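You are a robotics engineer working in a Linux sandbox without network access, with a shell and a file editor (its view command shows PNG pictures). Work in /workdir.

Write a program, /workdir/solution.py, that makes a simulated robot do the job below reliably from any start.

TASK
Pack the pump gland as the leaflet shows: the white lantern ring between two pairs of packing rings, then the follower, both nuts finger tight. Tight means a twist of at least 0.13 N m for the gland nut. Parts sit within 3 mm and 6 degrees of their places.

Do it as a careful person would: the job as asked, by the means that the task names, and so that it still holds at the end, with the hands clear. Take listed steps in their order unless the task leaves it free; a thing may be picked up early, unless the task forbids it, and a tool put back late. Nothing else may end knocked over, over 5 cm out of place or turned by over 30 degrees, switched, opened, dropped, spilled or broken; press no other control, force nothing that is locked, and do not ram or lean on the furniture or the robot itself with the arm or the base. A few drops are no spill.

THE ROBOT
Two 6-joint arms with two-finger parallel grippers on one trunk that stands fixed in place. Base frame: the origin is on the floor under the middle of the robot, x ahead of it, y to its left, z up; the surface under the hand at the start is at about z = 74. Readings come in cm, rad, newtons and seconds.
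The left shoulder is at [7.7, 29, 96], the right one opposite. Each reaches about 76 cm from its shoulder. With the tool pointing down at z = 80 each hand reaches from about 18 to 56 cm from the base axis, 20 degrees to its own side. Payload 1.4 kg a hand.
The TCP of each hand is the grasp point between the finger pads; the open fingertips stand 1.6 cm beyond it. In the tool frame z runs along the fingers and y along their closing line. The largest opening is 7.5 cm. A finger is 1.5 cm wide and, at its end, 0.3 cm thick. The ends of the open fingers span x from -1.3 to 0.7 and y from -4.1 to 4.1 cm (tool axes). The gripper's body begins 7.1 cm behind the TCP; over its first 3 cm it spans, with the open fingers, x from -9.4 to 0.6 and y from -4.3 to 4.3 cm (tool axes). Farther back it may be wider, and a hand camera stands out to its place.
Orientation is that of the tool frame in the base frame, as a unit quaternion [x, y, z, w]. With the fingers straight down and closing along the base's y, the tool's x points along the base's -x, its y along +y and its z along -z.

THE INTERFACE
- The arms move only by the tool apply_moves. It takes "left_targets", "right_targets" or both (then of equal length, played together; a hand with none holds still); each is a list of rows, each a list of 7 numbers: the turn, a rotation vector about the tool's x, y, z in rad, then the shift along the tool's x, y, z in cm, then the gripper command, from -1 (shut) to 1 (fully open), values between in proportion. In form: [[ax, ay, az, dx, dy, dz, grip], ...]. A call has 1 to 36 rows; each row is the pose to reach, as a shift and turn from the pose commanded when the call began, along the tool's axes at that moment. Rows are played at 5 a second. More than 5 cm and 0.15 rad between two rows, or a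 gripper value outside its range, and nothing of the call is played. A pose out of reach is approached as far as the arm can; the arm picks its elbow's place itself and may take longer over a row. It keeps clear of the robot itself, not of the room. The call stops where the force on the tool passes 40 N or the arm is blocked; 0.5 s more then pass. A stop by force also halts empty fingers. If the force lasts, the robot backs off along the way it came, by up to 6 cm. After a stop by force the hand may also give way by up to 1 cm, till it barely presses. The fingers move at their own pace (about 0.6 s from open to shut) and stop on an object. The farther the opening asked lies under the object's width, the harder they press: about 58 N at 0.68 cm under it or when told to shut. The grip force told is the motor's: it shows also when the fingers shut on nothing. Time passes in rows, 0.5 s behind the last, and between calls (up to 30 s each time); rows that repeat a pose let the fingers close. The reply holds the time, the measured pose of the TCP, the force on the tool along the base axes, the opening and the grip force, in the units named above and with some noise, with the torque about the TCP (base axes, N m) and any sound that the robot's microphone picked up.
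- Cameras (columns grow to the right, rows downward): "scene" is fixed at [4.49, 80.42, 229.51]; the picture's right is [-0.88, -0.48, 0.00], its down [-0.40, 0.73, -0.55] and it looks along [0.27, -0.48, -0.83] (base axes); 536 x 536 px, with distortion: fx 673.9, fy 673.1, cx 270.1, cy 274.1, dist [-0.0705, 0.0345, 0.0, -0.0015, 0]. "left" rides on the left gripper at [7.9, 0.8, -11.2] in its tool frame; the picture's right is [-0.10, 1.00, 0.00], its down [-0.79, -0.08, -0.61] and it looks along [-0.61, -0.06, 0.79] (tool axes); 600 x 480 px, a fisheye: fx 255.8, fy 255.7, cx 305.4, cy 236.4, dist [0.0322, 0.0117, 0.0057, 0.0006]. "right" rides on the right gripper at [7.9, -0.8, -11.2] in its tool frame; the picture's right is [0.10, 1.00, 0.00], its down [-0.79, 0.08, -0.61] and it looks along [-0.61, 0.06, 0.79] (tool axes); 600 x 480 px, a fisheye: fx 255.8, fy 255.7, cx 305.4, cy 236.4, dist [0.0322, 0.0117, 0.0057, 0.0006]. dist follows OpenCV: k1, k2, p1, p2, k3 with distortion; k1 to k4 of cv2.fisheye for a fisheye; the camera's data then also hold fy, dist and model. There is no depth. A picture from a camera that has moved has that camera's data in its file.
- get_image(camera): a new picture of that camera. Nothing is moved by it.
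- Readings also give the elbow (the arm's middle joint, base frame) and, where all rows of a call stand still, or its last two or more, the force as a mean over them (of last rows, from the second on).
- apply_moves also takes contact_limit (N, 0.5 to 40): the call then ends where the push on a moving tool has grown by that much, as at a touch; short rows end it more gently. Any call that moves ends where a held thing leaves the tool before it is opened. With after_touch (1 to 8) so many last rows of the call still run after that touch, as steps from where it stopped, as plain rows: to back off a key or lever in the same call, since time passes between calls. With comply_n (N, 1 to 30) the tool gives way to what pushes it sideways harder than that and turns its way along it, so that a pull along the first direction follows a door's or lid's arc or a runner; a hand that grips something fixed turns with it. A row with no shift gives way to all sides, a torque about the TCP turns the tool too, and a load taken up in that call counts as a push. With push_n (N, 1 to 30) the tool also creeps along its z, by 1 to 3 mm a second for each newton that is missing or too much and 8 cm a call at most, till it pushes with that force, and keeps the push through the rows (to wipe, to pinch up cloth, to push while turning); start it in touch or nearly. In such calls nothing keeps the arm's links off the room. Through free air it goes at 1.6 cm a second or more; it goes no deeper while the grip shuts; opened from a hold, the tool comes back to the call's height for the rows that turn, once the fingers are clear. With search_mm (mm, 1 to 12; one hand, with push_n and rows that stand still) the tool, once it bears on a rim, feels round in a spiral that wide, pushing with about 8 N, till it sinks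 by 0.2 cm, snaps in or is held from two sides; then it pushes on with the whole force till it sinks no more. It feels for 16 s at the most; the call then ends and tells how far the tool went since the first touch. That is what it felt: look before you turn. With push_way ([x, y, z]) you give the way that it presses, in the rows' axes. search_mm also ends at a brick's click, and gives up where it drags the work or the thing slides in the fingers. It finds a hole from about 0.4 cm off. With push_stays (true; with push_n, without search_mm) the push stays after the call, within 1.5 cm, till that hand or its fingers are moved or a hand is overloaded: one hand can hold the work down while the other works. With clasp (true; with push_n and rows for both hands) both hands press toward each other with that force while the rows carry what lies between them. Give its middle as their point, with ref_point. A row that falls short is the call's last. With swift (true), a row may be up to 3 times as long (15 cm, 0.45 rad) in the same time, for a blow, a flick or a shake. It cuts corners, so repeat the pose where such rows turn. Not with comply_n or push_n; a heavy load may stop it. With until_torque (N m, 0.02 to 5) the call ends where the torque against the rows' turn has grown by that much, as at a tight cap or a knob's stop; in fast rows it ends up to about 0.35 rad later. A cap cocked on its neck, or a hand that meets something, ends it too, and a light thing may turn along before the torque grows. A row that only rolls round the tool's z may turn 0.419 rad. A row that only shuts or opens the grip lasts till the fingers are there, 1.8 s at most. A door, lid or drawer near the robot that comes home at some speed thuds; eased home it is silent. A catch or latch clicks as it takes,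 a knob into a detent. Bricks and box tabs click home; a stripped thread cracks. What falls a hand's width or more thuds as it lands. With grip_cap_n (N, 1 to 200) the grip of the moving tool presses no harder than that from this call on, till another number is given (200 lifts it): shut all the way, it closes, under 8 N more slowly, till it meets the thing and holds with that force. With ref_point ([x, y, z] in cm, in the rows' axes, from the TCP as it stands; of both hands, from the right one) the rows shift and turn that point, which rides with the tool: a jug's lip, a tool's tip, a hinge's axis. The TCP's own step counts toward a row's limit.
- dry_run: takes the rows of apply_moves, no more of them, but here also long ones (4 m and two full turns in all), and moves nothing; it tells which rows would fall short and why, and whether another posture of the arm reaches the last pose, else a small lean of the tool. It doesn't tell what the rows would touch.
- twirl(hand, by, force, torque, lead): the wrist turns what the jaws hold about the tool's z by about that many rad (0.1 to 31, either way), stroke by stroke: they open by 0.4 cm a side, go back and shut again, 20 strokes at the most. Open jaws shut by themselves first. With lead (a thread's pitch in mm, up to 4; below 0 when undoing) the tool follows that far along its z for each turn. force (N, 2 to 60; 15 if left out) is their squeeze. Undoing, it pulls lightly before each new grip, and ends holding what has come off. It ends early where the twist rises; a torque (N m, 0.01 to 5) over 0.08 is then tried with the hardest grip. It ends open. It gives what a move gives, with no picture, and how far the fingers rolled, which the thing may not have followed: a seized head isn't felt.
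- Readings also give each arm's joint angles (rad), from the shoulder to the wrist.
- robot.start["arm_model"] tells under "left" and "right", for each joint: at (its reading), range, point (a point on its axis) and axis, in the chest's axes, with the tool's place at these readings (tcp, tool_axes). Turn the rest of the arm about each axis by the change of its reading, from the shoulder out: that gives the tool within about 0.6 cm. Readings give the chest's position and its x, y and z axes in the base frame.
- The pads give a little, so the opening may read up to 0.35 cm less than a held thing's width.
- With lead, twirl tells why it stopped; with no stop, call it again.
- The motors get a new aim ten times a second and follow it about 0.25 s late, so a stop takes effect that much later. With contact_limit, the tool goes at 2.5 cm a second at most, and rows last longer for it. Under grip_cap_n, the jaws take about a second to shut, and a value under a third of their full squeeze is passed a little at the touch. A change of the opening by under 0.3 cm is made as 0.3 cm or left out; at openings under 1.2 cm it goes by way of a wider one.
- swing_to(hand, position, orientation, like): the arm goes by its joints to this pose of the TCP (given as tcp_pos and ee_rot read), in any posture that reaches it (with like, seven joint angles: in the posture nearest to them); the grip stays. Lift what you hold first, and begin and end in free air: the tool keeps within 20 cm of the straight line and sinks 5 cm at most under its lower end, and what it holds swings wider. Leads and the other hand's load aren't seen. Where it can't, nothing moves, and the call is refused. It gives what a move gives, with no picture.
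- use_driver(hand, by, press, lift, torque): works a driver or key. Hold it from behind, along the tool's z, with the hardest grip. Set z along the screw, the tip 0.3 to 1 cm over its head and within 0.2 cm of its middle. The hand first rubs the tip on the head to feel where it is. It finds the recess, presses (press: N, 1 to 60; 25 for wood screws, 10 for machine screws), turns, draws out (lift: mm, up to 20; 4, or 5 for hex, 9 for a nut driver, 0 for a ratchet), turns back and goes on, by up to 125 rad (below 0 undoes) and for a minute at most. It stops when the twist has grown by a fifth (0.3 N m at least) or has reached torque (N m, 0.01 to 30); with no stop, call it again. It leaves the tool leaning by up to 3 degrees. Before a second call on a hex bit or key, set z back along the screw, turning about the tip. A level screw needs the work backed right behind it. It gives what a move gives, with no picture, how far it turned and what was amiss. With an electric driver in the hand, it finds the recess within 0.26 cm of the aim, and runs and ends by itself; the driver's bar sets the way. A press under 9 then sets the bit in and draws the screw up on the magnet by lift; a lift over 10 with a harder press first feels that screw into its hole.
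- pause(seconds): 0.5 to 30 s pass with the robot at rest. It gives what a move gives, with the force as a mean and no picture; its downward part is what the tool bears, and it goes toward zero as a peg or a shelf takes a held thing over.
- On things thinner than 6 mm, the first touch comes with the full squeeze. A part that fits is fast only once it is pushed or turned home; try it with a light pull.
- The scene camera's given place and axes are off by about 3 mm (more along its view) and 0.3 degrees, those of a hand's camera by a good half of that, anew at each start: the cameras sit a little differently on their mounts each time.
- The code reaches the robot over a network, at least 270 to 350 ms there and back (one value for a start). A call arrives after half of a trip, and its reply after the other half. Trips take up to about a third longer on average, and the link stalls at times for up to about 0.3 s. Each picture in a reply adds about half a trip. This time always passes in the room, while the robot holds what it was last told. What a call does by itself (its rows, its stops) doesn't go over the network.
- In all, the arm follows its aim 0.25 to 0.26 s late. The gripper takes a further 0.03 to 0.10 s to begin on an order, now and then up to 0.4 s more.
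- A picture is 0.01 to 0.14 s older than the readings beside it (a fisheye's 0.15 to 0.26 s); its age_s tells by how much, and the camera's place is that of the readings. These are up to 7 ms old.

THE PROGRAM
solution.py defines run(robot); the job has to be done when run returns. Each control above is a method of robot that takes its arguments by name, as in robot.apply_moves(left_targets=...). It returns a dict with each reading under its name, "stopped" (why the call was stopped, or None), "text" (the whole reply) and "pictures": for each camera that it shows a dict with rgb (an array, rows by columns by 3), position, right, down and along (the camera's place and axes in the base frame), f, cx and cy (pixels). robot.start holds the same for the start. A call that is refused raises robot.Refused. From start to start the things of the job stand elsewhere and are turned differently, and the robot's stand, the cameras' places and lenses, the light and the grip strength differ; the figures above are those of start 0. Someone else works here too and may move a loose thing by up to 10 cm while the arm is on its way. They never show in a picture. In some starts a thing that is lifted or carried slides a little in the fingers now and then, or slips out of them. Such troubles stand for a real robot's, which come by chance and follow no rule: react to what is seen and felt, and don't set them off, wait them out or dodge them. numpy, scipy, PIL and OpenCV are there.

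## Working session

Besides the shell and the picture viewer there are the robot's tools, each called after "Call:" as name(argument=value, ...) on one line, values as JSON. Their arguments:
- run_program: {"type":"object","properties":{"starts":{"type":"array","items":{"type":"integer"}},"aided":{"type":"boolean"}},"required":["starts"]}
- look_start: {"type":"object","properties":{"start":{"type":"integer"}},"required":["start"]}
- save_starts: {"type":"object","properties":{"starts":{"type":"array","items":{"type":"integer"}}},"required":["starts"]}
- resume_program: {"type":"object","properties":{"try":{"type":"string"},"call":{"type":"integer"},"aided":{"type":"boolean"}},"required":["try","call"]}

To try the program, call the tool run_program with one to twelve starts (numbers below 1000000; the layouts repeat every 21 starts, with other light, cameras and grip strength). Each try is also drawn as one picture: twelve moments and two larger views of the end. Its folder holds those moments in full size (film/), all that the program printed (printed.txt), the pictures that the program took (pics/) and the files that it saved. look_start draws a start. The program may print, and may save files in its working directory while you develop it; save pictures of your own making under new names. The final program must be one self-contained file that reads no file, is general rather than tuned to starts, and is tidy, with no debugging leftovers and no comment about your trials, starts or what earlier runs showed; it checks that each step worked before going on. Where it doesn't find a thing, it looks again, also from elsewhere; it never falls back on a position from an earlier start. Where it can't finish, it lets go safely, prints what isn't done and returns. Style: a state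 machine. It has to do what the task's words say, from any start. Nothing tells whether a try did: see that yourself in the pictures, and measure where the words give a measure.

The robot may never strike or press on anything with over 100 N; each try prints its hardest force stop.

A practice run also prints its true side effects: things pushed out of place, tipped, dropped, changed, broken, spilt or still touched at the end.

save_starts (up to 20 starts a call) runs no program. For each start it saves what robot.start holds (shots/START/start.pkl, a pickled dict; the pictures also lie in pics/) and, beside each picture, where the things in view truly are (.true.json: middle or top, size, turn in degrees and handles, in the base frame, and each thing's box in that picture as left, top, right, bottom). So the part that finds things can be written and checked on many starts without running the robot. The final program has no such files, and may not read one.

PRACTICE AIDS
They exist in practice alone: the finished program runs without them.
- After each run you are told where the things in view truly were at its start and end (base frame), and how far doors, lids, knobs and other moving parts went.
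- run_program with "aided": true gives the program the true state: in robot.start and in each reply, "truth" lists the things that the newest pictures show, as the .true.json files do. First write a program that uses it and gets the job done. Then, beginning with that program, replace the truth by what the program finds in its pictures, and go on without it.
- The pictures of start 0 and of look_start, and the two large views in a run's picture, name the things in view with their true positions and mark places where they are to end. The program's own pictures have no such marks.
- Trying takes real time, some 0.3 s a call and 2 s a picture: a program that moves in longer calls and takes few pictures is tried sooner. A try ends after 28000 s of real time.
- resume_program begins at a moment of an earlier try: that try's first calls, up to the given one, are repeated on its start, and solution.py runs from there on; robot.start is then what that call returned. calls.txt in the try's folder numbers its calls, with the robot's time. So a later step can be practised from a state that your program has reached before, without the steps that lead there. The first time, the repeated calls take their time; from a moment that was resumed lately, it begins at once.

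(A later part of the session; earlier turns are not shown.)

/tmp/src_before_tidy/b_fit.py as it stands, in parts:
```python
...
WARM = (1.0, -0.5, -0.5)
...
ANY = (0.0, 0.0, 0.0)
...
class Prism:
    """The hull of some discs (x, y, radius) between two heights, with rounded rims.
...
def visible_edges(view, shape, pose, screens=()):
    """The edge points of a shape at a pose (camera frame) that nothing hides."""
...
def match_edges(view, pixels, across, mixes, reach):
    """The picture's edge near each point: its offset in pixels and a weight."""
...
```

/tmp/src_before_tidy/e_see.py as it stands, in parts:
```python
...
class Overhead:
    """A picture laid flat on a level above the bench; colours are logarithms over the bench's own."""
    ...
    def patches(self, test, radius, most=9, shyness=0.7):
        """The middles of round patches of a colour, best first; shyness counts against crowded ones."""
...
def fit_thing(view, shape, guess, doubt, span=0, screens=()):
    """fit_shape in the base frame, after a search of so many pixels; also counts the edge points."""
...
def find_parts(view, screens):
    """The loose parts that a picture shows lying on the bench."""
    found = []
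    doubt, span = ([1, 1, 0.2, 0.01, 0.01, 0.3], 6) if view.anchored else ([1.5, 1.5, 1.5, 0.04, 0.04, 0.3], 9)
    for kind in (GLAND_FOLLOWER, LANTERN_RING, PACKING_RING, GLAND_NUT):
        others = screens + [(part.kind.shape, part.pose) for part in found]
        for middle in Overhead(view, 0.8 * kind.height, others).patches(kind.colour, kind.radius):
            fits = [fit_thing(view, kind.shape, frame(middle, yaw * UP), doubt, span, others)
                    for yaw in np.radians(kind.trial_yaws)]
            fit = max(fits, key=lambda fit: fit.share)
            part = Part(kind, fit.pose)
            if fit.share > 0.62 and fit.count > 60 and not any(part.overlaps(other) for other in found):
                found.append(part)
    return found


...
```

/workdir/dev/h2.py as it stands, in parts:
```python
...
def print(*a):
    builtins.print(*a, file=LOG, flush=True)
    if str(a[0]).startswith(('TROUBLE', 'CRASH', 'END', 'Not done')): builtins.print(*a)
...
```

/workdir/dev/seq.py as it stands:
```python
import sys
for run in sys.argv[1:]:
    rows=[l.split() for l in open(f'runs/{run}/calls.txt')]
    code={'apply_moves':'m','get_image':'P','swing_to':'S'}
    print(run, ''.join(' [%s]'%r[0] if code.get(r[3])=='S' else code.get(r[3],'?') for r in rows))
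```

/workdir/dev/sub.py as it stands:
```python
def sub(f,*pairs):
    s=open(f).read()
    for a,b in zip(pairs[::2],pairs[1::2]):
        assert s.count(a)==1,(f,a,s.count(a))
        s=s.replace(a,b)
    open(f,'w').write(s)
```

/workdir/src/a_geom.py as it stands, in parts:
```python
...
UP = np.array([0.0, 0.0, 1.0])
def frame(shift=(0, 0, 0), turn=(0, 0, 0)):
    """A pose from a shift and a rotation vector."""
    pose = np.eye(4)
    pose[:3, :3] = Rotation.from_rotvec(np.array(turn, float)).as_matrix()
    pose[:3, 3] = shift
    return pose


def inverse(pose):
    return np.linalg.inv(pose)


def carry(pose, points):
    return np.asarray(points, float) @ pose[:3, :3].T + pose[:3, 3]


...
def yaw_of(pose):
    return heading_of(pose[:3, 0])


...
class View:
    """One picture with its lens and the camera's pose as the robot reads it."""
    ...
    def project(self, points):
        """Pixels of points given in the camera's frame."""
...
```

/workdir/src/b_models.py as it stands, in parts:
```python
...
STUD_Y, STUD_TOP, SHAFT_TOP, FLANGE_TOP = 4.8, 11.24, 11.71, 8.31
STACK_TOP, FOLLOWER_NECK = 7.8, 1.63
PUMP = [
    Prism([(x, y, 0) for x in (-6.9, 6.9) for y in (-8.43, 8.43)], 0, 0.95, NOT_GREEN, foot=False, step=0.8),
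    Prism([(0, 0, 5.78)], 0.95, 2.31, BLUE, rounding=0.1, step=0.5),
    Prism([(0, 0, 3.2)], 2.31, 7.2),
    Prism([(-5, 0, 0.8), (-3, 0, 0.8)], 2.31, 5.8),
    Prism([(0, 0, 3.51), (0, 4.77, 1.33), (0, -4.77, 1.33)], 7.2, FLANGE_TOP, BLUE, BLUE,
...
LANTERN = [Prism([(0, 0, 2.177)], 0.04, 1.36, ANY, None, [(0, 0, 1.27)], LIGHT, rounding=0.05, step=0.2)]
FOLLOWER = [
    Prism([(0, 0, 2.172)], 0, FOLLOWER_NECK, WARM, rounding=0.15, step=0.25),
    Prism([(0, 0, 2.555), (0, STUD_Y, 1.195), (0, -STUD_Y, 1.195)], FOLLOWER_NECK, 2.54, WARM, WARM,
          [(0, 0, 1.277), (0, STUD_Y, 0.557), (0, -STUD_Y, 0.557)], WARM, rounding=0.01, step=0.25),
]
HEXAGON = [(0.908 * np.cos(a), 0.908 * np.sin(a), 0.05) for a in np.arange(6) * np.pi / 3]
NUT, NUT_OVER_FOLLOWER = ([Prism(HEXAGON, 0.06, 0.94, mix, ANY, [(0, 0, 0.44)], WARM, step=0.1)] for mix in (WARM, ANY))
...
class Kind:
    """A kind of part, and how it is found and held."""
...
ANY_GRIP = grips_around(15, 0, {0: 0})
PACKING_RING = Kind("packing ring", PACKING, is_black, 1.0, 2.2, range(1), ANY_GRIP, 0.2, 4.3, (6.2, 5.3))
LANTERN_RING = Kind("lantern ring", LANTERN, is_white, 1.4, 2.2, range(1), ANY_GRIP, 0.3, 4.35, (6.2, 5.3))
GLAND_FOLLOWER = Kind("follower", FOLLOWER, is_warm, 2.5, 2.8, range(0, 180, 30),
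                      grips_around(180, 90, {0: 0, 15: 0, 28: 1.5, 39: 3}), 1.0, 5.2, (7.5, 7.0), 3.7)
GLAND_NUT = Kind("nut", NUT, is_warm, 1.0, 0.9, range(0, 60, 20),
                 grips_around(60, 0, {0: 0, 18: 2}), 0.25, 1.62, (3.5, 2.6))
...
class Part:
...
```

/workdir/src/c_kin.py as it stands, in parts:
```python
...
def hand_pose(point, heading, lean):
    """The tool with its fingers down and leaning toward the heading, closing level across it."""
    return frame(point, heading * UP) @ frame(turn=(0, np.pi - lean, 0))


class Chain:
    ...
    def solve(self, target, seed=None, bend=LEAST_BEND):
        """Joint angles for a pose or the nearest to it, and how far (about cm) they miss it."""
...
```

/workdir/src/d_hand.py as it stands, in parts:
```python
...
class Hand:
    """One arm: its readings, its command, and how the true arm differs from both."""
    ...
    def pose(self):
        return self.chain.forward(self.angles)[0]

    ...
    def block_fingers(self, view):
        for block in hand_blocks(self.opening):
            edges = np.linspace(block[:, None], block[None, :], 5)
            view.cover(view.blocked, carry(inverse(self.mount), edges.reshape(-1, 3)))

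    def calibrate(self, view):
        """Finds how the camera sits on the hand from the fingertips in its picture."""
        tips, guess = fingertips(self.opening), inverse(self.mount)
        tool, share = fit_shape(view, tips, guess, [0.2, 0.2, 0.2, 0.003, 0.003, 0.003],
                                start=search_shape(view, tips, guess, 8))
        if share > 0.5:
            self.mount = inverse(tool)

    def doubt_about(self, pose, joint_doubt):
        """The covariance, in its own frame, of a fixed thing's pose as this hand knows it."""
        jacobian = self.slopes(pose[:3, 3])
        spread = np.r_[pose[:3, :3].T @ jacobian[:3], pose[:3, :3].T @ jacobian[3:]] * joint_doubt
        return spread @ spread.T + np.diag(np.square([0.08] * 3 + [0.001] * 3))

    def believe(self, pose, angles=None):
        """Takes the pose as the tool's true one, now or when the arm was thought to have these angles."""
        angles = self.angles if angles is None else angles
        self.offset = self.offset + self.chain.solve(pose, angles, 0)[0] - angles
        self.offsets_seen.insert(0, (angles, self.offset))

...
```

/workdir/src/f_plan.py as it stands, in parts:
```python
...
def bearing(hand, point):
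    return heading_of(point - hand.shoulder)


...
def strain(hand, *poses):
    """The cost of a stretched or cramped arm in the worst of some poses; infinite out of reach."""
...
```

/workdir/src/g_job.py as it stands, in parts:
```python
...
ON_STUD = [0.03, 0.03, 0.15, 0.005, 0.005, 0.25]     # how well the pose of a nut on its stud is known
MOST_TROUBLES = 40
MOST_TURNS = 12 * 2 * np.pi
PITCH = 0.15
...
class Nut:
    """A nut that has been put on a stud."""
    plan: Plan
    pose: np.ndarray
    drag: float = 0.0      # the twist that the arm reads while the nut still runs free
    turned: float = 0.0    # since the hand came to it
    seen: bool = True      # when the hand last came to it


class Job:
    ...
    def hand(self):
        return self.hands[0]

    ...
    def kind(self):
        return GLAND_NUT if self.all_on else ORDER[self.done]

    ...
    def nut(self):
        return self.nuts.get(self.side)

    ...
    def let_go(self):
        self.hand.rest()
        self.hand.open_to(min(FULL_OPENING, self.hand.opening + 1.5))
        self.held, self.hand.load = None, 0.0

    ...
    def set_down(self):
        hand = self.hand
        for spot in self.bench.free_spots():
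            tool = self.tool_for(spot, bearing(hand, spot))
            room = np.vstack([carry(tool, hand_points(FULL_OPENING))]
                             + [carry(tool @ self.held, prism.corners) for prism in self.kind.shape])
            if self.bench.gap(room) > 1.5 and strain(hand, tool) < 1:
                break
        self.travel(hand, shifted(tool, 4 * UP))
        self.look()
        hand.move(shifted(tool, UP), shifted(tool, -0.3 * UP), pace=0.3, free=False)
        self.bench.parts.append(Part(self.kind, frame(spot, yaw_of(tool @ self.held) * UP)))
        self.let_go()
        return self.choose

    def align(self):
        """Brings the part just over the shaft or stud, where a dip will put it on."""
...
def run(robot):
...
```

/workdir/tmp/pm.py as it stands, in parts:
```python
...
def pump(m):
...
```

View /workdir/tmp/order.png

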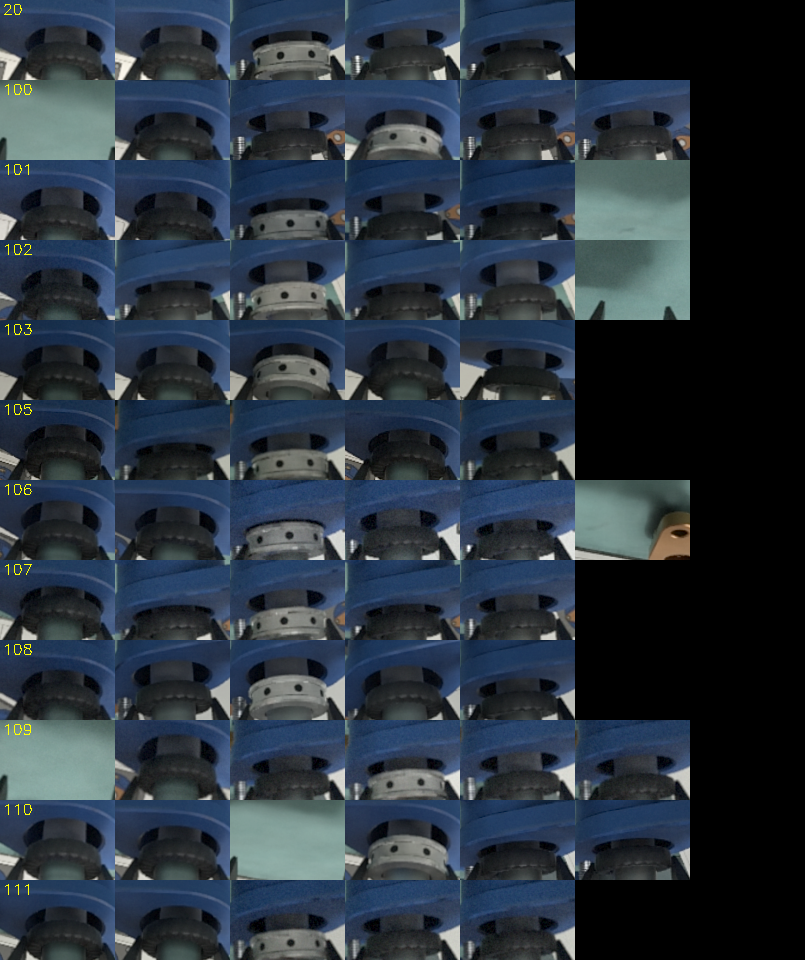

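```bash
cd /workdir && python - <<'EOF'
exec(open('dev/sub.py').read())
sub('src/g_job.py',
"""        self.let_go()
        self.stood_fast.append(self.nut.turned < 0.35)
        return self.withdraw if self.stood_fast[-2:] == [True, True] or len(self.stood_fast) > 11 else self.reach_nut
""",
"""        self.nut.twist = self.hand.twist - self.nut.drag
        self.let_go()
        self.stood_fast.append(self.nut.turned < 0.35)
        if self.stood_fast[-2:] != [True, True]:
            return self.reach_nut if len(self.stood_fast) < MOST_VISITS else self.give_up
        print("Done; the nuts stand fast at", " and ".join(f"{nut.twist:.2f}" for nut in self.nuts.values()), "N m")
        return self.withdraw
""",
"MOST_TROUBLES = 40\n", "MOST_TROUBLES, MOST_VISITS = 40, 12\n",
"    turned: float = 0.0    # since the hand came to it\n",
"    twist: float = 0.0     # over the drag, where its tightening ended\n    turned: float = 0.0    # since the hand came to it\n")
EOF
cat src/*.py > solution.py && python -m py_compile solution.py && cp solution.py tmp/final_v2.py
```

```text
(no output)
```

Call:
run_program(starts=[104,112,113,114,115,116,117,118,119,120,231,232])

```text
start 104: the program ran to its end; ended at 468 s after 223 calls; force stops 0; side effects: none; picture: runs/029_start104/film.png
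truly, at the start (base frame, cm): packing ring middle [35.2, 6.0, 74.5], turned -78.0 degrees; packing ring middle [34.6, 17.1, 74.5], turned -60.0 degrees; lantern ring middle [55.1, 8.5, 74.7], turned -106.0 degrees; packing ring middle [53.4, 1.6, 74.5], turned -87.0 degrees; packing ring middle [55.2, 25.8, 74.5], turned -88.0 degrees; gland follower middle [64.5, -22.3, 75.3], turned -59.0 degrees; gland nut middle [47.4, -29.4, 74.5], turned -101.0 degrees; gland nut middle [41.6, -31.0, 74.5], turned -101.0 degrees
truly, at the end (base frame, cm): packing ring middle [53.4, 1.6, 74.5], turned -87.0 degrees; gland follower middle [64.5, -22.3, 75.3], turned -59.0 degrees; gland nut middle [47.4, -29.4, 74.5], turned -101.0 degrees; gland nut middle [41.6, -31.0, 74.5], turned -101.0 degrees
Not done: packing ring, follower, nut, nut, tightening the nuts

start 112: the program ran to its end; ended at 1110 s after 540 calls; force stops 0; side effects: none; picture: runs/029_start112/film.png
truly, at the start (base frame, cm): packing ring middle [41.9, 3.4, 74.5], turned -54.0 degrees; packing ring middle [44.7, 20.2, 74.5], turned -107.0 degrees; lantern ring middle [52.1, 2.0, 74.7], turned -76.0 degrees; packing ring middle [59.7, 11.2, 74.5], turned -111.0 degrees; packing ring middle [59.7, 27.6, 74.5], turned -115.0 degrees; gland follower middle [55.7, -33.2, 75.3], turned -103.0 degrees; gland nut middle [41.6, -31.0, 74.5], turned -95.0 degrees; gland nut middle [34.8, -34.7, 74.5], turned -95.0 degrees
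truly, at the end (base frame, cm): packing ring middle [54.0, -10.0, 81.3], turned -138.0 degrees; gland follower middle [54.0, -10.0, 83.1], turned -91.0 degrees; gland nut middle [54.0, -5.2, 84.9], turned 103.0 degrees; gland nut middle [54.0, -14.8, 84.8], turned 140.0 degrees
Done; the nuts stand fast at 0.47 and 0.67 N m

start 113: the program ran to its end; ended at 1109 s after 540 calls; force stops 0; side effects: none; picture: runs/029_start113/film.png
truly, at the start (base frame, cm): packing ring middle [42.2, 8.8, 74.5], turned -124.0 degrees; packing ring middle [39.2, 17.9, 74.5], turned -82.0 degrees; lantern ring middle [58.8, 1.2, 74.7], turned -128.0 degrees; packing ring middle [51.6, 7.6, 74.5], turned -102.0 degrees; packing ring middle [55.7, 17.2, 74.5], turned -118.0 degrees; gland follower middle [55.2, -26.3, 75.3], turned -87.0 degrees; gland nut middle [48.1, -23.1, 74.5], turned -97.0 degrees; gland nut middle [43.2, -30.2, 74.5], turned -110.0 degrees
truly, at the end (base frame, cm): packing ring middle [54.0, -9.9, 81.3], turned -143.0 degrees; gland follower middle [54.0, -10.0, 83.1], turned -91.0 degrees; gland nut middle [54.0, -14.8, 84.8], turned -157.0 degrees; gland nut middle [54.0, -5.2, 84.9], turned 97.0 degrees
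the packing ring didn't go over the shaft
Done; the nuts stand fast at 0.48 and 0.71 N m

start 114: the program ran to its end; ended at 1066 s after 523 calls; force stops 0; side effects: none; picture: runs/029_start114/film.png
truly, at the start (base frame, cm): packing ring middle [45.9, 11.8, 74.5], turned -99.0 degrees; packing ring middle [46.0, 21.5, 74.5], turned -75.0 degrees; lantern ring middle [48.6, 3.1, 74.7], turned -71.0 degrees; packing ring middle [68.4, 10.6, 74.5], turned -106.0 degrees; packing ring middle [59.9, 13.8, 74.5], turned -66.0 degrees; gland follower middle [55.8, -21.9, 75.3], turned -108.0 degrees; gland nut middle [43.1, -19.4, 74.5], turned -96.0 degrees; gland nut middle [54.8, -32.7, 74.5], turned -78.0 degrees
truly, at the end (base frame, cm): packing ring middle [54.0, -9.9, 81.3], turned -117.0 degrees; gland follower middle [54.0, -10.0, 83.1], turned -91.0 degrees; gland nut middle [54.0, -5.2, 84.9], turned 91.0 degrees; gland nut middle [54.0, -14.8, 84.8], turned -88.0 degrees
Done; the nuts stand fast at 0.45 and 0.69 N m

start 115: the program ran to its end; ended at 1099 s after 533 calls; force stops 0; side effects: none; picture: runs/029_start115/film.png
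truly, at the start (base frame, cm): packing ring middle [45.5, 2.7, 74.5], turned -65.0 degrees; packing ring middle [53.5, 10.2, 74.5], turned -107.0 degrees; lantern ring middle [58.9, 2.6, 74.7], turned -104.0 degrees; packing ring middle [54.7, 17.0, 74.5], turned -84.0 degrees; packing ring middle [44.9, 17.6, 74.5], turned -110.0 degrees; gland follower middle [59.4, -30.5, 75.3], turned -61.0 degrees; gland nut middle [41.6, -20.4, 74.5], turned -71.0 degrees; gland nut middle [37.0, -35.5, 74.5], turned -116.0 degrees
truly, at the end (base frame, cm): packing ring middle [54.0, -10.0, 81.3], turned -110.0 degrees; gland follower middle [54.1, -10.0, 83.1], turned 89.0 degrees; gland nut middle [54.0, -14.8, 84.9], turned -78.0 degrees; gland nut middle [54.0, -5.2, 84.9], turned -83.0 degrees
Done; the nuts stand fast at 0.52 and 0.73 N m

start 116: the program ran to its end; ended at 1170 s after 559 calls; force stops 0; side effects: none; picture: runs/029_start116/film.png
truly, at the start (base frame, cm): packing ring middle [37.2, -2.7, 74.5], turned -109.0 degrees; packing ring middle [34.9, 9.2, 74.5], turned -64.0 degrees; lantern ring middle [56.2, 15.5, 74.7], turned -79.0 degrees; packing ring middle [63.2, 0.5, 74.5], turned -117.0 degrees; packing ring middle [46.1, 14.4, 74.5], turned -103.0 degrees; gland follower middle [58.7, -26.2, 75.3], turned -103.0 degrees; gland nut middle [43.3, -27.4, 74.5], turned -124.0 degrees; gland nut middle [44.0, -34.0, 74.5], turned -66.0 degrees
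truly, at the end (base frame, cm): packing ring middle [54.0, -9.9, 81.3], turned -141.0 degrees; gland follower middle [54.0, -10.0, 83.1], turned -90.0 degrees; gland nut middle [54.0, -5.2, 84.9], turned 5.0 degrees; gland nut middle [54.0, -14.8, 84.8], turned 170.0 degrees
Done; the nuts stand fast at 0.67 and 0.58 N m

start 117: the program ran to its end; ended at 1062 s after 519 calls; force stops 0; side effects: none; picture: runs/029_start117/film.png
truly, at the start (base frame, cm): packing ring middle [43.1, 12.0, 74.5], turned -118.0 degrees; packing ring middle [52.9, 16.7, 74.5], turned -80.0 degrees; lantern ring middle [56.0, 7.8, 74.7], turned -57.0 degrees; packing ring middle [63.1, 7.4, 74.5], turned -80.0 degrees; packing ring middle [55.0, 24.3, 74.5], turned -96.0 degrees; gland follower middle [64.1, -35.4, 75.3], turned -89.0 degrees; gland nut middle [51.1, -26.6, 74.5], turned -96.0 degrees; gland nut middle [49.1, -39.8, 74.5], turned -72.0 degrees
truly, at the end (base frame, cm): packing ring middle [54.0, -10.0, 81.3], turned -110.0 degrees; gland follower middle [54.1, -10.0, 83.1], turned -90.0 degrees; gland nut middle [54.0, -14.8, 84.9], turned -121.0 degrees; gland nut middle [54.0, -5.2, 84.9], turned 39.0 degrees
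Done; the nuts stand fast at 0.54 and 0.70 N m

start 118: the program ran to its end; ended at 1021 s after 486 calls; force stops 0; side effects: none; picture: runs/029_start118/film.png
truly, at the start (base frame, cm): packing ring middle [34.8, 5.4, 74.5], turned -96.0 degrees; packing ring middle [40.1, 20.4, 74.5], turned -90.0 degrees; lantern ring middle [54.7, 9.9, 74.7], turned -108.0 degrees; packing ring middle [65.6, -3.6, 74.5], turned -68.0 degrees; packing ring middle [56.2, 26.2, 74.5], turned -117.0 degrees; gland follower middle [59.7, -36.2, 75.3], turned -47.0 degrees; gland nut middle [48.1, -22.8, 74.5], turned -108.0 degrees; gland nut middle [43.9, -38.5, 74.5], turned -75.0 degrees
truly, at the end (base frame, cm): packing ring middle [54.0, -10.0, 81.3], turned -78.0 degrees; gland follower middle [54.1, -10.0, 83.1], turned 90.0 degrees; gland nut middle [54.0, -14.8, 84.9], turned -152.0 degrees; gland nut middle [54.0, -5.2, 84.9], turned -19.0 degrees
Done; the nuts stand fast at 0.50 and 0.65 N m

start 119: the program ran to its end; ended at 1122 s after 549 calls; force stops 0; side effects: none; picture: runs/029_start119/film.png
truly, at the start (base frame, cm): packing ring middle [41.2, 8.5, 74.5], turned -71.0 degrees; packing ring middle [47.3, 21.0, 74.5], turned -103.0 degrees; lantern ring middle [54.3, 2.8, 74.7], turned -115.0 degrees; packing ring middle [64.5, 11.7, 74.5], turned -110.0 degrees; packing ring middle [54.9, 27.3, 74.5], turned -58.0 degrees; gland follower middle [57.4, -34.1, 75.3], turned -92.0 degrees; gland nut middle [48.9, -22.9, 74.5], turned -98.0 degrees; gland nut middle [51.0, -30.2, 74.5], turned -75.0 degrees
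truly, at the end (base frame, cm): packing ring middle [54.0, -9.9, 81.3], turned -137.0 degrees; gland follower middle [54.0, -10.0, 83.1], turned -91.0 degrees; gland nut middle [54.0, -5.2, 84.9], turned 17.0 degrees; gland nut middle [54.0, -14.8, 84.9], turned -95.0 degrees
Done; the nuts stand fast at 0.54 and 0.60 N m

start 120: the program ran to its end; ended at 1109 s after 535 calls; force stops 0; side effects: none; picture: runs/029_start120/film.png
truly, at the start (base frame, cm): packing ring middle [48.1, 4.4, 74.5], turned -90.0 degrees; packing ring middle [41.6, 9.6, 74.5], turned -72.0 degrees; lantern ring middle [55.4, 11.1, 74.7], turned -98.0 degrees; packing ring middle [68.5, 4.2, 74.5], turned -78.0 degrees; packing ring middle [55.8, 18.9, 74.5], turned -104.0 degrees; gland follower middle [63.3, -23.0, 75.3], turned -81.0 degrees; gland nut middle [42.1, -25.1, 74.5], turned -87.0 degrees; gland nut middle [55.9, -32.9, 74.5], turned -97.0 degrees
truly, at the end (base frame, cm): packing ring middle [54.0, -9.9, 81.3], turned -89.0 degrees; gland follower middle [54.0, -10.0, 83.1], turned -91.0 degrees; gland nut middle [54.0, -5.2, 84.9], turned 70.0 degrees; gland nut middle [54.0, -14.8, 84.9], turned 164.0 degrees
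Done; the nuts stand fast at 0.48 and 0.64 N m

start 231: the program ran to its end; ended at 497 s after 261 calls; force stops 0; side effects: none; picture: runs/029_start231/film.png
truly, at the start (base frame, cm): packing ring middle [53.3, 3.2, 74.5], turned -96.0 degrees; packing ring middle [38.3, 6.1, 74.5], turned -100.0 degrees; lantern ring middle [53.1, 12.6, 74.7], turned -92.0 degrees; packing ring middle [64.9, 2.2, 74.5], turned -87.0 degrees; packing ring middle [46.3, 27.6, 74.5], turned -90.0 degrees; gland follower middle [57.9, -23.2, 75.3], turned -81.0 degrees; gland nut middle [56.1, -34.6, 74.5], turned -100.0 degrees; gland nut middle [60.7, -41.4, 74.5], turned -109.0 degrees
truly, at the end (base frame, cm): packing ring middle [54.0, -10.0, 81.3], turned -98.0 degrees; gland follower middle [66.2, -22.3, 75.3], turned -73.0 degrees; gland nut middle [56.1, -34.6, 74.5], turned -100.0 degrees; gland nut middle [60.7, -41.4, 74.5], turned -109.0 degrees
the right arm was stopped: stopped in row 7 (right hand): the held thing left the tool; the commanded pose is now the measured one
Not done: follower, nut, nut, tightening the nuts

start 232: the program ran to its end; ended at 1143 s after 545 calls; force stops 0; side effects: none; picture: runs/029_start232/film.png
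truly, at the start (base frame, cm): packing ring middle [46.4, 2.6, 74.5], turned -64.0 degrees; packing ring middle [43.0, 10.2, 74.5], turned -92.0 degrees; lantern ring middle [57.3, 14.6, 74.7], turned -71.0 degrees; packing ring middle [64.6, 12.5, 74.5], turned -74.0 degrees; packing ring middle [49.1, 21.6, 74.5], turned -57.0 degrees; gland follower middle [58.0, -32.4, 75.3], turned -116.0 degrees; gland nut middle [45.9, -23.5, 74.5], turned -65.0 degrees; gland nut middle [40.0, -39.8, 74.5], turned -52.0 degrees
truly, at the end (base frame, cm): packing ring middle [54.0, -10.0, 81.3], turned -100.0 degrees; gland follower middle [54.0, -10.0, 83.1], turned -91.0 degrees; gland nut middle [54.0, -5.2, 84.9], turned 112.0 degrees; gland nut middle [54.0, -14.8, 84.8], turned 129.0 degrees
the nut isn't where it should be
Done; the nuts stand fast at 0.50 and 0.60 N m
```

```bash
cd /workdir && python dev/seq.py 029_start104 029_start231 && python - <<'EOF'
import cv2, glob, numpy as np
rows=[]
for s in (104,231):
    fs=sorted(glob.glob(f'runs/029_start{s}/pics/*.png'), key=lambda f:int(f.split('/')[-1].split('_')[0]))[-8:]
    ims=[]
    for f in fs[:4]:
        im=cv2.resize(cv2.imread(f)[0:360,60:540],None,fx=.8,fy=.8,interpolation=cv2.INTER_AREA); cv2.putText(im,f'{s} '+f.split('/')[-1],(4,16),0,0.5,(0,255,255),1); ims.append(im)
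    rows.append(np.hstack(ims))
cv2.imwrite('tmp/f.png',np.vstack(rows))
EOF
```

```text
029_start104 mmPm [5]mPm [9]mPmmPmPmmPmPmmPmmPmPmP [32]mPmmPmmPmPmmmPmPmPmmPmPmmmPmPmP [64]mPmm [69]mPmmPmPmPmmPmmmPmmPmPmP [93]mPmmPmmPmPmmmPmPmmPmPmmmPmPmP [123]mPmmPm [130]mPm [134]mPmPmPm [142]mPm [146]mPmPmPm [154]mPm [158]mPmPm [164]mPm [168]mPmPmPm [176]mPm [180]mPmPmPm [188]mPm [192]mPmPmPm [200]mPm [204]mPmPm [210]mPm [214]mPmPmP [221]mm
029_start231 mmPm [5]mPm [9]mPmmPmPmPmPmmPmmmPmmmPmPmP [36]mPmm [41]mPmmPmPmmPmPmmPmPmmmPmPmP [67]mPmmPmmPmPmPmmPmmmPmmmPmPmP [95]mPmm [100]mPmmPmPmmmPmPmmPmmmPmmmPmPmP [129]mPmm [134]mPm [138]mPm [142]mPmPmmPmPmPmmmPmPmmPmmmPmmmPmmmPmPmP [179]mPmm [184]mPmmPmPmPm [195]PmPm [200]mPm [204]mPm [208]mPm [212]mPm [216]mPm [220]mPm [224]mPm [228]mPm [232]mPm [236]mPm [240]mPm [244]mPm [248]mPm [252]mPm [256]mP [259]mm
```

View /workdir/tmp/f.png

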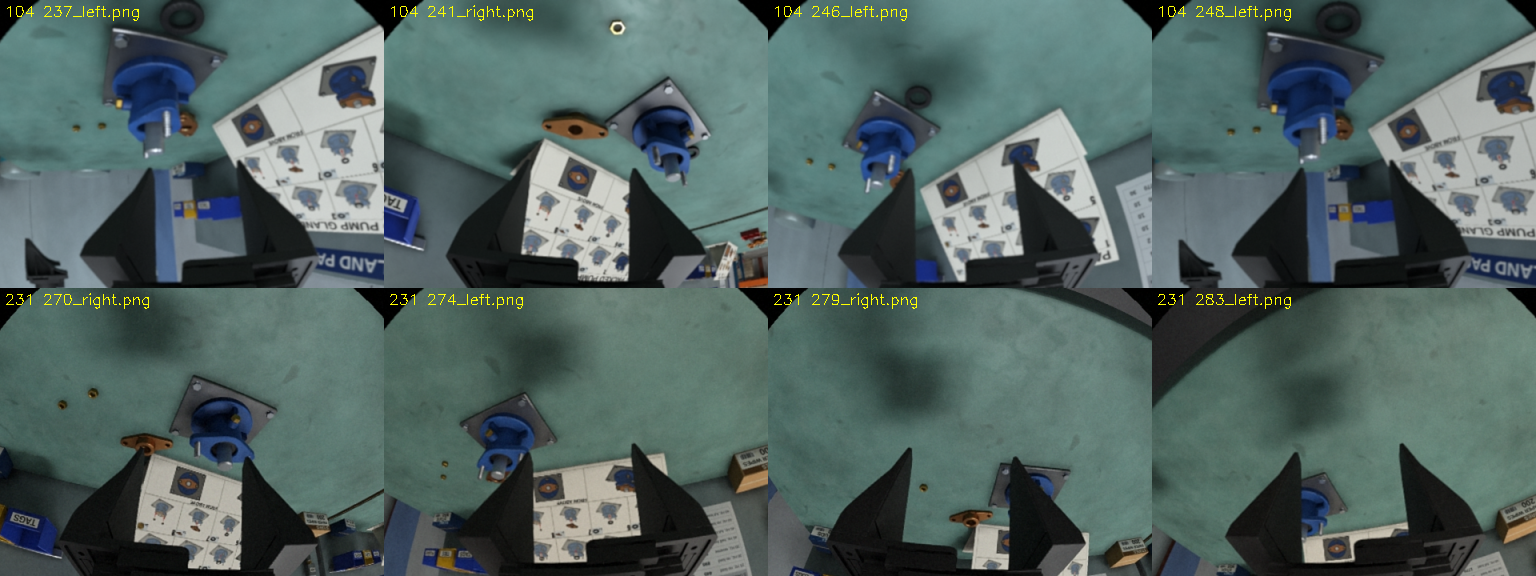

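Call:
save_starts(starts=[104,231])

```text
shots/104: start.pkl, pics/000_scene.true.json, pics/000_right.true.json, pics/000_left.true.json
shots/231: start.pkl, pics/000_scene.true.json, pics/000_right.true.json, pics/000_left.true.json
```

```bash
cd /workdir && cat > dev/off.py <<'EOF'
import sys, glob, json, pickle, numpy as np, types, cv2
sys.path.insert(0,'/workdir'); 
exec(''.join(open(f).read() for f in sorted(glob.glob('/workdir/src/*.py'))))
np.set_printoptions(precision=2, suppress=True, linewidth=200)
def load(run):
    start = pickle.load(open(f'/workdir/shots/{run.split("start")[1]}/start.pkl','rb'))
    rob = types.SimpleNamespace(start=start)
    rows=[l.split() for l in open(f'/workdir/runs/{run}/calls.txt')]
    shots=[int(r[0]) for r in rows if r[3]=='get_image']
    files=[f for f in sorted(glob.glob(f'/workdir/runs/{run}/pics/*.json'), key=lambda f:int(f.split('/')[-1].split('_')[0])) if '/000_' not in f]
    hands={n:Hand(rob,n) for n in ('right','left')}
    for h in hands.values(): h.raw=h.mount; h.calibrate(View(start['pictures'][h.name]))
    return hands, dict(zip(shots,files))
def view_of(hands, f, pump, opening=7.5):
    d=json.load(open(f)); d['rgb']=cv2.imread(f[:-4]+'png')[...,::-1]
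    h=hands['left' if 'left' in f else 'right']; v=View(d)
    h.motors=h.chain.solve(v.pose@inverse(h.raw),None,0)[0]; h.opening=opening; h.block_fingers(v)
    v.eye=h.pose@h.mount
    fit=fit_thing(v,PUMP,pump,h.doubt_about(pump,0.04),60)
    if fit.share>.55:
        h.believe(pump@inverse(fit.pose)@h.pose); v.eye=h.pose@h.mount; v.anchored=True
    return h,v,fit
EOF
python - <<'EOF'
exec(open('/workdir/dev/off.py').read())
hands,shots=load('029_start104'); pump=frame((54,-10,74))
for c,f in shots.items():
    if 125<c<166:
        h,v,fit=view_of(hands,f,pump,6.2)
        ring=v.project(carry(inverse(v.eye),[53.4,1.6,74.5]))
        print(c,h.name,h.pose[:3,3],'head %.0f lean %.0f'%(np.degrees(h.heading),np.degrees(np.arccos(-h.pose[2,2]))),'%.2f'%fit.share,ring.round(),[(p.kind.name[:4],p.pose[:2,3].round(1).tolist()) for p in find_parts(v,[(PUMP,pump)]) if p.kind is PACKING_RING])
hands,shots=load('029_start231')
ims=[]
for c in (194,196,198,202,210,218):
    k=min(shots,key=lambda s:abs(s-c)); h,v,fit=view_of(hands,shots[k],pump)
    u=v.project(carry(inverse(v.eye),[66.2,-22.3,75] if c>194 else [57.9,-23.2,75])).astype(int); print(k,u)
    im=cv2.getRectSubPix(v.rgb[...,::-1].astype(np.uint8).copy(),(130,100),(float(u[0]),float(u[1]))); ims.append(cv2.resize(im,None,fx=3,fy=3,interpolation=cv2.INTER_CUBIC))
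cv2.imwrite('/workdir/tmp/f.png',np.vstack([np.hstack(ims[:3]),np.hstack(ims[3:])]))
EOF
```

```text
128 left [53.25  2.68 90.84] head -59 lean 48 0.69 [284.  25.] []
132 right [ 41.9  -19.87  96.75] head 14 lean 20 0.77 [408. 182.] [('pack', [53.4, 1.5])]
136 left [53.28  2.27 91.47] head -75 lean 48 0.79 [285.  16.] []
138 left [41.84 10.25 96.78] head -14 lean 19 0.70 [270. 162.] [('pack', [53.5, 1.6])]
140 left [53.19  2.29 91.16] head -75 lean 49 0.78 [289.  16.] []
144 right [ 29.98 -27.87  96.87] head -0 lean 5 0.67 [440. 256.] [('pack', [53.2, 1.5])]
148 left [53.02  2.42 91.26] head -75 lean 48 0.78 [290.  20.] []
150 left [29.78 10.42 97.64] head -14 lean 5 0.78 [300. 251.] [('pack', [53.3, 1.7])]
152 left [53.03  2.42 91.  ] head -60 lean 48 0.74 [288.  21.] []
156 right [ 52.24 -29.57  95.66] head 35 lean 25 0.83 [440. 188.] []
160 left [51.67 11.14 95.36] head -38 lean 24 0.77 [254. 120.] [('pack', [53.2, 1.6])]
162 left [52.99  2.1  90.42] head -60 lean 48 0.71 [291.  24.] []
193 [298 197]
196 [255  47]
198 [248 190]
202 [201 235]
210 [231 308]
218 [232 229]
```

View /workdir/tmp/f.png

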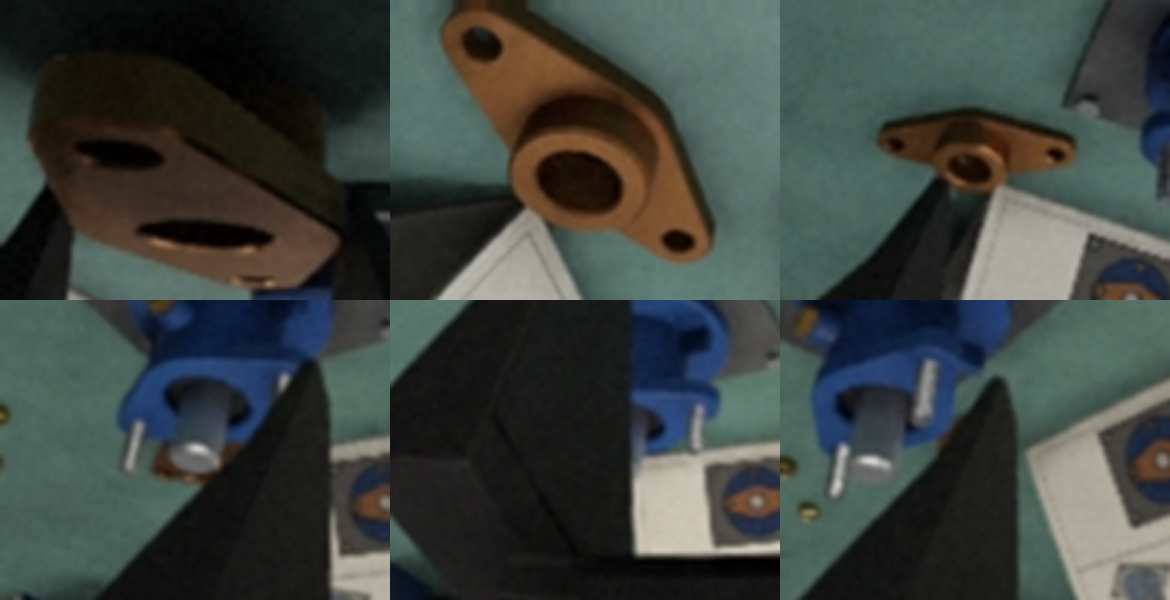

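```bash
cd /workdir && sed -n 80,140p dev/h2.py | cut -c1-260; python - <<'EOF'
exec(open('/workdir/dev/off.py').read())
hands,shots=load('029_start231')
h=hands['right']; print(h.chain.low,h.chain.high)
for spot in [(30,-30),(38,-10),(38,-30),(46,-30),(46,-40),(54,-35)]:
    p=np.r_[spot,81.]
    print(spot, [(a, round(float(s),1)) for a in range(-180,180,15) for s in [strain(h,hand_pose(p,bearing(h,p)+np.radians(a),-np.radians(55)))] if s<9])
EOF
```

```text
def look(self, *a, **k):
    before = self.hand.offset; v = _look(self, *a, **k); f = max((x[3] for x in v.fits), key=lambda f: f.share); h = self.hand
    print('   @%d pump %.2f/%d%s' % (v.n, f.share, f.count, (' 2:%.2f/%.2f' % (v.fits[0][3].share, v.fits[1][3].share) if len(v.fits) > 1 else '') + ' NOANCHOR' * (not v.anchored)), 'jump', h.pose[:3, 3] - h.chain.forward(h.angles - h.offset + before)[0][:3, 3
    return v
Job.look = look
_see = Job.see_part
def see(self, view, *a, **k):
    try: return _see(self, view, *a, **k)
    finally:
        f = view.fits[-1][3]; P = inverse(self.bench.pump) @ f.pose; H = inverse(self.hand.pose) @ f.pose
        T = [t for t in view.truth if t['name'].split()[-1 if 'gland' in t['name'] else 0] in self.kind.name and 'centre' in t]
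        t = min(T, key=lambda t: np.linalg.norm(np.array(t['centre']) - f.pose[:3, 3]), default=None)
        print('      part %.2f/%d' % (f.share, f.count), P[:3, 3], 'tilt', np.degrees(P[:2, 2]).round(1), 'yaw %.1f' % np.degrees(yaw_of(P)), 'inhand', H[:3, 3], 'TRUE' if t else '', *([t['centre'], t['yaw'], t['tilt']] if t else []))
Job.see_part = see
_see_nut = Job.see_nut
def see_nut(self, *a):
    f = _see_nut(self, *a); T = [t for t in SPY.truth if 'nut' in t['name'] and 'centre' in t]
    t = min(T, key=lambda t: np.linalg.norm(np.array(t['centre']) - f.pose[:3, 3]), default=None)
    print('      nut %.2f/%d z %.2f reckoned %.2f yaw %.0f reckoned %.0f drag %.2f' % (f.share, f.count, f.pose[2, 3] - TABLE, self.nut.pose[2, 3] - TABLE, np.degrees(yaw_of(f.pose)) % 60, np.degrees(yaw_of(self.nut.pose)) % 60, self.nut.drag), *(['TRUE', t['c
    return f
Job.see_nut = see_nut
def dump(job, state):
    picklable()
    for h in job.hands: h.robot = None
    pickle.dump((SPY.n, state, job.__dict__), open('s_%03d_%s.pkl' % (SPY.n, state), 'wb'))
    for h in job.hands: h.robot = SPY
RESUME = PATCH = None; STOP_AT = None; STOP_ON_TROUBLE = False
def run(robot):
    global SPY
    if RESUME:
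        picklable(); job = Job.__new__(Job); n, name, job.__dict__ = pickle.load(open(RESUME, 'rb')); SPY = Spy(robot, n)
        for h in job.hands: h.robot = SPY
        if PATCH: name = PATCH(job) or name
        state = getattr(job, name)
    else:
        SPY = Spy(robot); job = Job(SPY); state = job.begin
    SPY.job = job
    try:
        while state:
            SPY.state = state.__name__; dump(job, SPY.state); p = job.plan
            print('== %s done %d call %d t %.0f' % (SPY.state, job.done, SPY.n, SPY.t), *(['%s %s cost %.1f at' % (p.hand.name, p.part.kind.name, p.cost), p.part.pose[:3, 3], 'head %.0f lean %.0f open %.1f seat %.0f' % (np.degrees(p.heading), np.degrees(p.lean
            if STOP_AT and STOP_AT(job, SPY.state): break
            try: state = state()
            except (Trouble, robot.Refused) as trouble:
                print('TROUBLE', SPY.state, job.done, SPY.n, trouble)
                state = None if STOP_ON_TROUBLE else job.recover
    except Exception: print('CRASH', traceback.format_exc())
    finally:
        flush(); pickle.dump(SPY.log, open('log.pkl', 'wb')); print('END done', job.done, 't', SPY.t, 'pump', job.bench.pump if job.bench.pump is None else (job.bench.pump[:2, 3], np.degrees(yaw_of(job.bench.pump)).round(1)))
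[-2.58 -1.54  0.03 -1.54  0.03 -2.06] [3.02 2.06 3.05 1.54 3.11 2.06]
(30, -30) [(-120, 1.3), (-105, 0.0), (-90, 0.0), (-75, 0.0), (-60, 0.0), (60, 0.0), (75, 0.0), (90, 0.0), (105, 0.0), (120, 1.3)]
(38, -10) [(-120, 0.0), (-105, 0.0), (-90, 0.0), (90, 0.0), (105, 0.0), (120, 0.0)]
(38, -30) [(-120, 0.1), (-105, 0.0), (-90, 0.0), (-75, 0.0), (75, 0.0), (90, 0.0), (105, 0.0), (120, 0.1)]
(46, -30) [(-120, 0.0), (-105, 0.0), (-90, 0.0), (90, 0.0), (105, 0.0), (120, 0.0)]
(46, -40) [(-120, 0.0), (-105, 0.0), (-90, 0.0), (90, 0.0), (105, 0.0), (120, 0.0)]
(54, -35) [(-120, 0.0), (-105, 0.0), (105, 0.0), (120, 0.0)]
```

```bash
cd /workdir && cp -r src tmp/src_v2 && python - <<'EOF'
exec(open('dev/sub.py').read())
sub('src/b_models.py',
"""FOLLOWER = [
    Prism([(0, 0, 2.172)], 0, FOLLOWER_NECK, WARM, rounding=0.15, step=0.25),
    Prism([(0, 0, 2.555), (0, STUD_Y, 1.195), (0, -STUD_Y, 1.195)], FOLLOWER_NECK, 2.54, WARM, WARM,
          [(0, 0, 1.277), (0, STUD_Y, 0.557), (0, -STUD_Y, 0.557)], WARM, rounding=0.01, step=0.25),
]
""",
"""NECK, OVAL = [(0, 0, 2.172)], [(0, 0, 2.555), (0, STUD_Y, 1.195), (0, -STUD_Y, 1.195)]
SHAFT_HOLE, STUD_HOLES = [(0, 0, 1.277)], [(0, STUD_Y, 0.557), (0, -STUD_Y, 0.557)]
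FOLLOWER = [
    Prism(NECK, 0, FOLLOWER_NECK, WARM, rounding=0.15, step=0.25),
    Prism(OVAL, FOLLOWER_NECK, 2.54, WARM, WARM, SHAFT_HOLE + STUD_HOLES, WARM, rounding=0.01, step=0.25),
]
FOLLOWER_NECK_UP = [
    Prism(OVAL, 0, 2.54 - FOLLOWER_NECK, WARM, WARM, STUD_HOLES, WARM, rounding=0.01, step=0.25),
    Prism(NECK, 2.54 - FOLLOWER_NECK, 2.54, ANY, WARM, SHAFT_HOLE, WARM, rounding=0.15, step=0.25),
]
""",
"""GLAND_NUT = Kind(""",
"""UPSET_FOLLOWER = Kind("follower", FOLLOWER_NECK_UP, is_warm, 2.5, 2.8, range(0, 180, 30),
                      ANY_GRIP, 1.2, 4.35, (6.6, 5.6), 3.7)
GLAND_NUT = Kind(""")
sub('src/e_see.py',
"""    for kind in (GLAND_FOLLOWER, LANTERN_RING, PACKING_RING, GLAND_NUT):
        others = screens + [(part.kind.shape, part.pose) for part in found]
        for middle in Overhead(view, 0.8 * kind.height, others).patches(kind.colour, kind.radius):
            fits = [fit_thing(view, kind.shape, frame(middle, yaw * UP), doubt, span, others)
                    for yaw in np.radians(kind.trial_yaws)]
            fit = max(fits, key=lambda fit: fit.share)
            part = Part(kind, fit.pose)
""",
"""    for kinds in ([GLAND_FOLLOWER, UPSET_FOLLOWER], [LANTERN_RING], [PACKING_RING], [GLAND_NUT]):
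        others = screens + [(part.kind.shape, part.pose) for part in found]
        for middle in Overhead(view, 0.8 * kinds[0].height, others).patches(kinds[0].colour, kinds[0].radius):
            fits = [(fit_thing(view, kind.shape, frame(middle, yaw * UP), doubt, span, others), kind)
                    for kind in kinds for yaw in np.radians(kind.trial_yaws)]
            fit, kind = max(fits, key=lambda pair: pair[0].share)
            part = Part(kind, fit.pose)
""")
EOF
cat > /tmp/t1.py <<'EOF'
exec(open('/workdir/dev/off.py').read())
pump=frame((54,-10,74))
def both(v,at):
    out=[]
    for kind in (GLAND_FOLLOWER,UPSET_FOLLOWER):
        f=max((fit_thing(v,kind.shape,frame(np.r_[at,74],y*UP),[1,1,.2,.01,.01,.3],6,[(PUMP,pump)]) for y in np.radians(range(0,180,30))),key=lambda f:f.share)
        out.append('%.2f/%d'%(f.share,f.count))
    return out
for run,lo,hi,at in (('029_start231',195,260,(66.2,-22.3)),('029_start231',0,12,(57.9,-23.2)),('029_start231',184,192,(57.9,-23.2)),('029_start104',128,175,(64.5,-22.3))):
    hands,shots=load(run)
    for c,f in shots.items():
        if lo<=c<=hi and 'right' in f:
            h,v,fit=view_of(hands,f,pump, 0.1 if c==196 else 7.5)
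            print(run[-3:],c,v.anchored,both(v,at),[('UP' if p.kind is UPSET_FOLLOWER else 'ok',p.pose[:3,3].round(1).tolist()) for p in find_parts(v,[(PUMP,pump)]) if p.kind.name=='follower'])
EOF
python /tmp/t1.py
```

```text
231 196 True ['0.21/229', '0.49/265'] []
231 198 True ['0.28/233', '0.70/286'] [('UP', [66.0, -22.4, 74.0])]
231 206 True ['0.34/252', '0.63/299'] [('UP', [66.2, -22.4, 74.0])]
231 214 True ['0.30/245', '0.79/300'] [('UP', [66.2, -22.4, 74.0])]
231 222 True ['0.32/250', '0.78/299'] [('UP', [66.1, -22.4, 74.0])]
231 230 True ['0.30/229', '0.65/268'] []
231 238 True ['0.40/253', '0.64/299'] [('UP', [66.0, -22.4, 74.0])]
231 246 True ['0.31/245', '0.85/300'] [('UP', [66.1, -22.4, 74.0])]
231 254 True ['0.32/250', '0.80/299'] [('UP', [66.0, -22.4, 74.0])]
231 3 True ['0.85/243', '0.31/284'] [('ok', [57.9, -23.3, 74.0])]
231 11 True ['0.00/0', '0.00/0'] []
231 186 True ['0.91/139', '0.25/203'] [('ok', [57.9, -23.2, 74.0])]
231 189 False ['0.89/244', '0.19/240'] []
231 191 False ['0.65/224', '0.19/241'] []
104 132 True ['0.68/238', '0.34/272'] [('ok', [64.4, -22.3, 73.9])]
104 144 True ['0.69/252', '0.34/299'] [('ok', [64.4, -22.5, 74.0])]
104 156 True ['0.82/246', '0.32/298'] [('ok', [64.6, -22.2, 73.9])]
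104 166 True ['0.74/250', '0.29/299'] [('ok', [64.4, -22.4, 73.9])]
```

```bash
cd /workdir && cat > /tmp/t2.py <<'EOF'
exec(open('/workdir/dev/off.py').read())
pump=frame((54,-10,74))
hands,shots=load('029_start231'); ims=[]
for c in (196,214,206):
    h,v,fit=view_of(hands,shots[c],pump,0.1 if c==196 else 7.5)
    f=max((fit_thing(v,FOLLOWER_NECK_UP,frame((66.2,-22.3,74),y*UP),[1,1,.2,.01,.01,.3],6,[(PUMP,pump)]) for y in np.radians(range(0,180,30))),key=lambda f:f.share)
    print(c,fit.share,f.share,f.pose[:3,3],np.degrees(yaw_of(f.pose)))
    u0=v.project(carry(inverse(v.eye),[66.2,-22.3,75])).astype(int); a,b=u0[0]-60,max(0,u0[1]-50); sc=4
    im=cv2.resize(v.rgb[b:b+110,a:a+120,::-1].astype(np.uint8),None,fx=sc,fy=sc,interpolation=cv2.INTER_CUBIC)
    pts,pix,ac,mx=visible_edges(v,FOLLOWER_NECK_UP,inverse(v.eye)@f.pose); off,w=match_edges(v,pix,ac,mx,2)
    for u,o,ww in zip(pix,off,w): cv2.circle(im,tuple(np.rint((u-(a,b)+.5)*sc*16-8).astype(int)),18,(0,255,0) if abs(o)<.9 and ww>.2 else (0,0,255),-1,cv2.LINE_AA,4)
    ims.append(im)
cv2.imwrite('/workdir/tmp/f.png',np.hstack(ims))
EOF
python /tmp/t2.py
```

```text
196 0.8312883435582822 0.49433962264150944 [ 66.02 -22.35  74.08] 3.174633425583777
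214 0.8689024390243902 0.79 [ 66.2  -22.38  73.95] 16.795026044142777
206 0.7884615384615384 0.6321070234113713 [ 66.23 -22.43  73.94] 18.44301160657143
```

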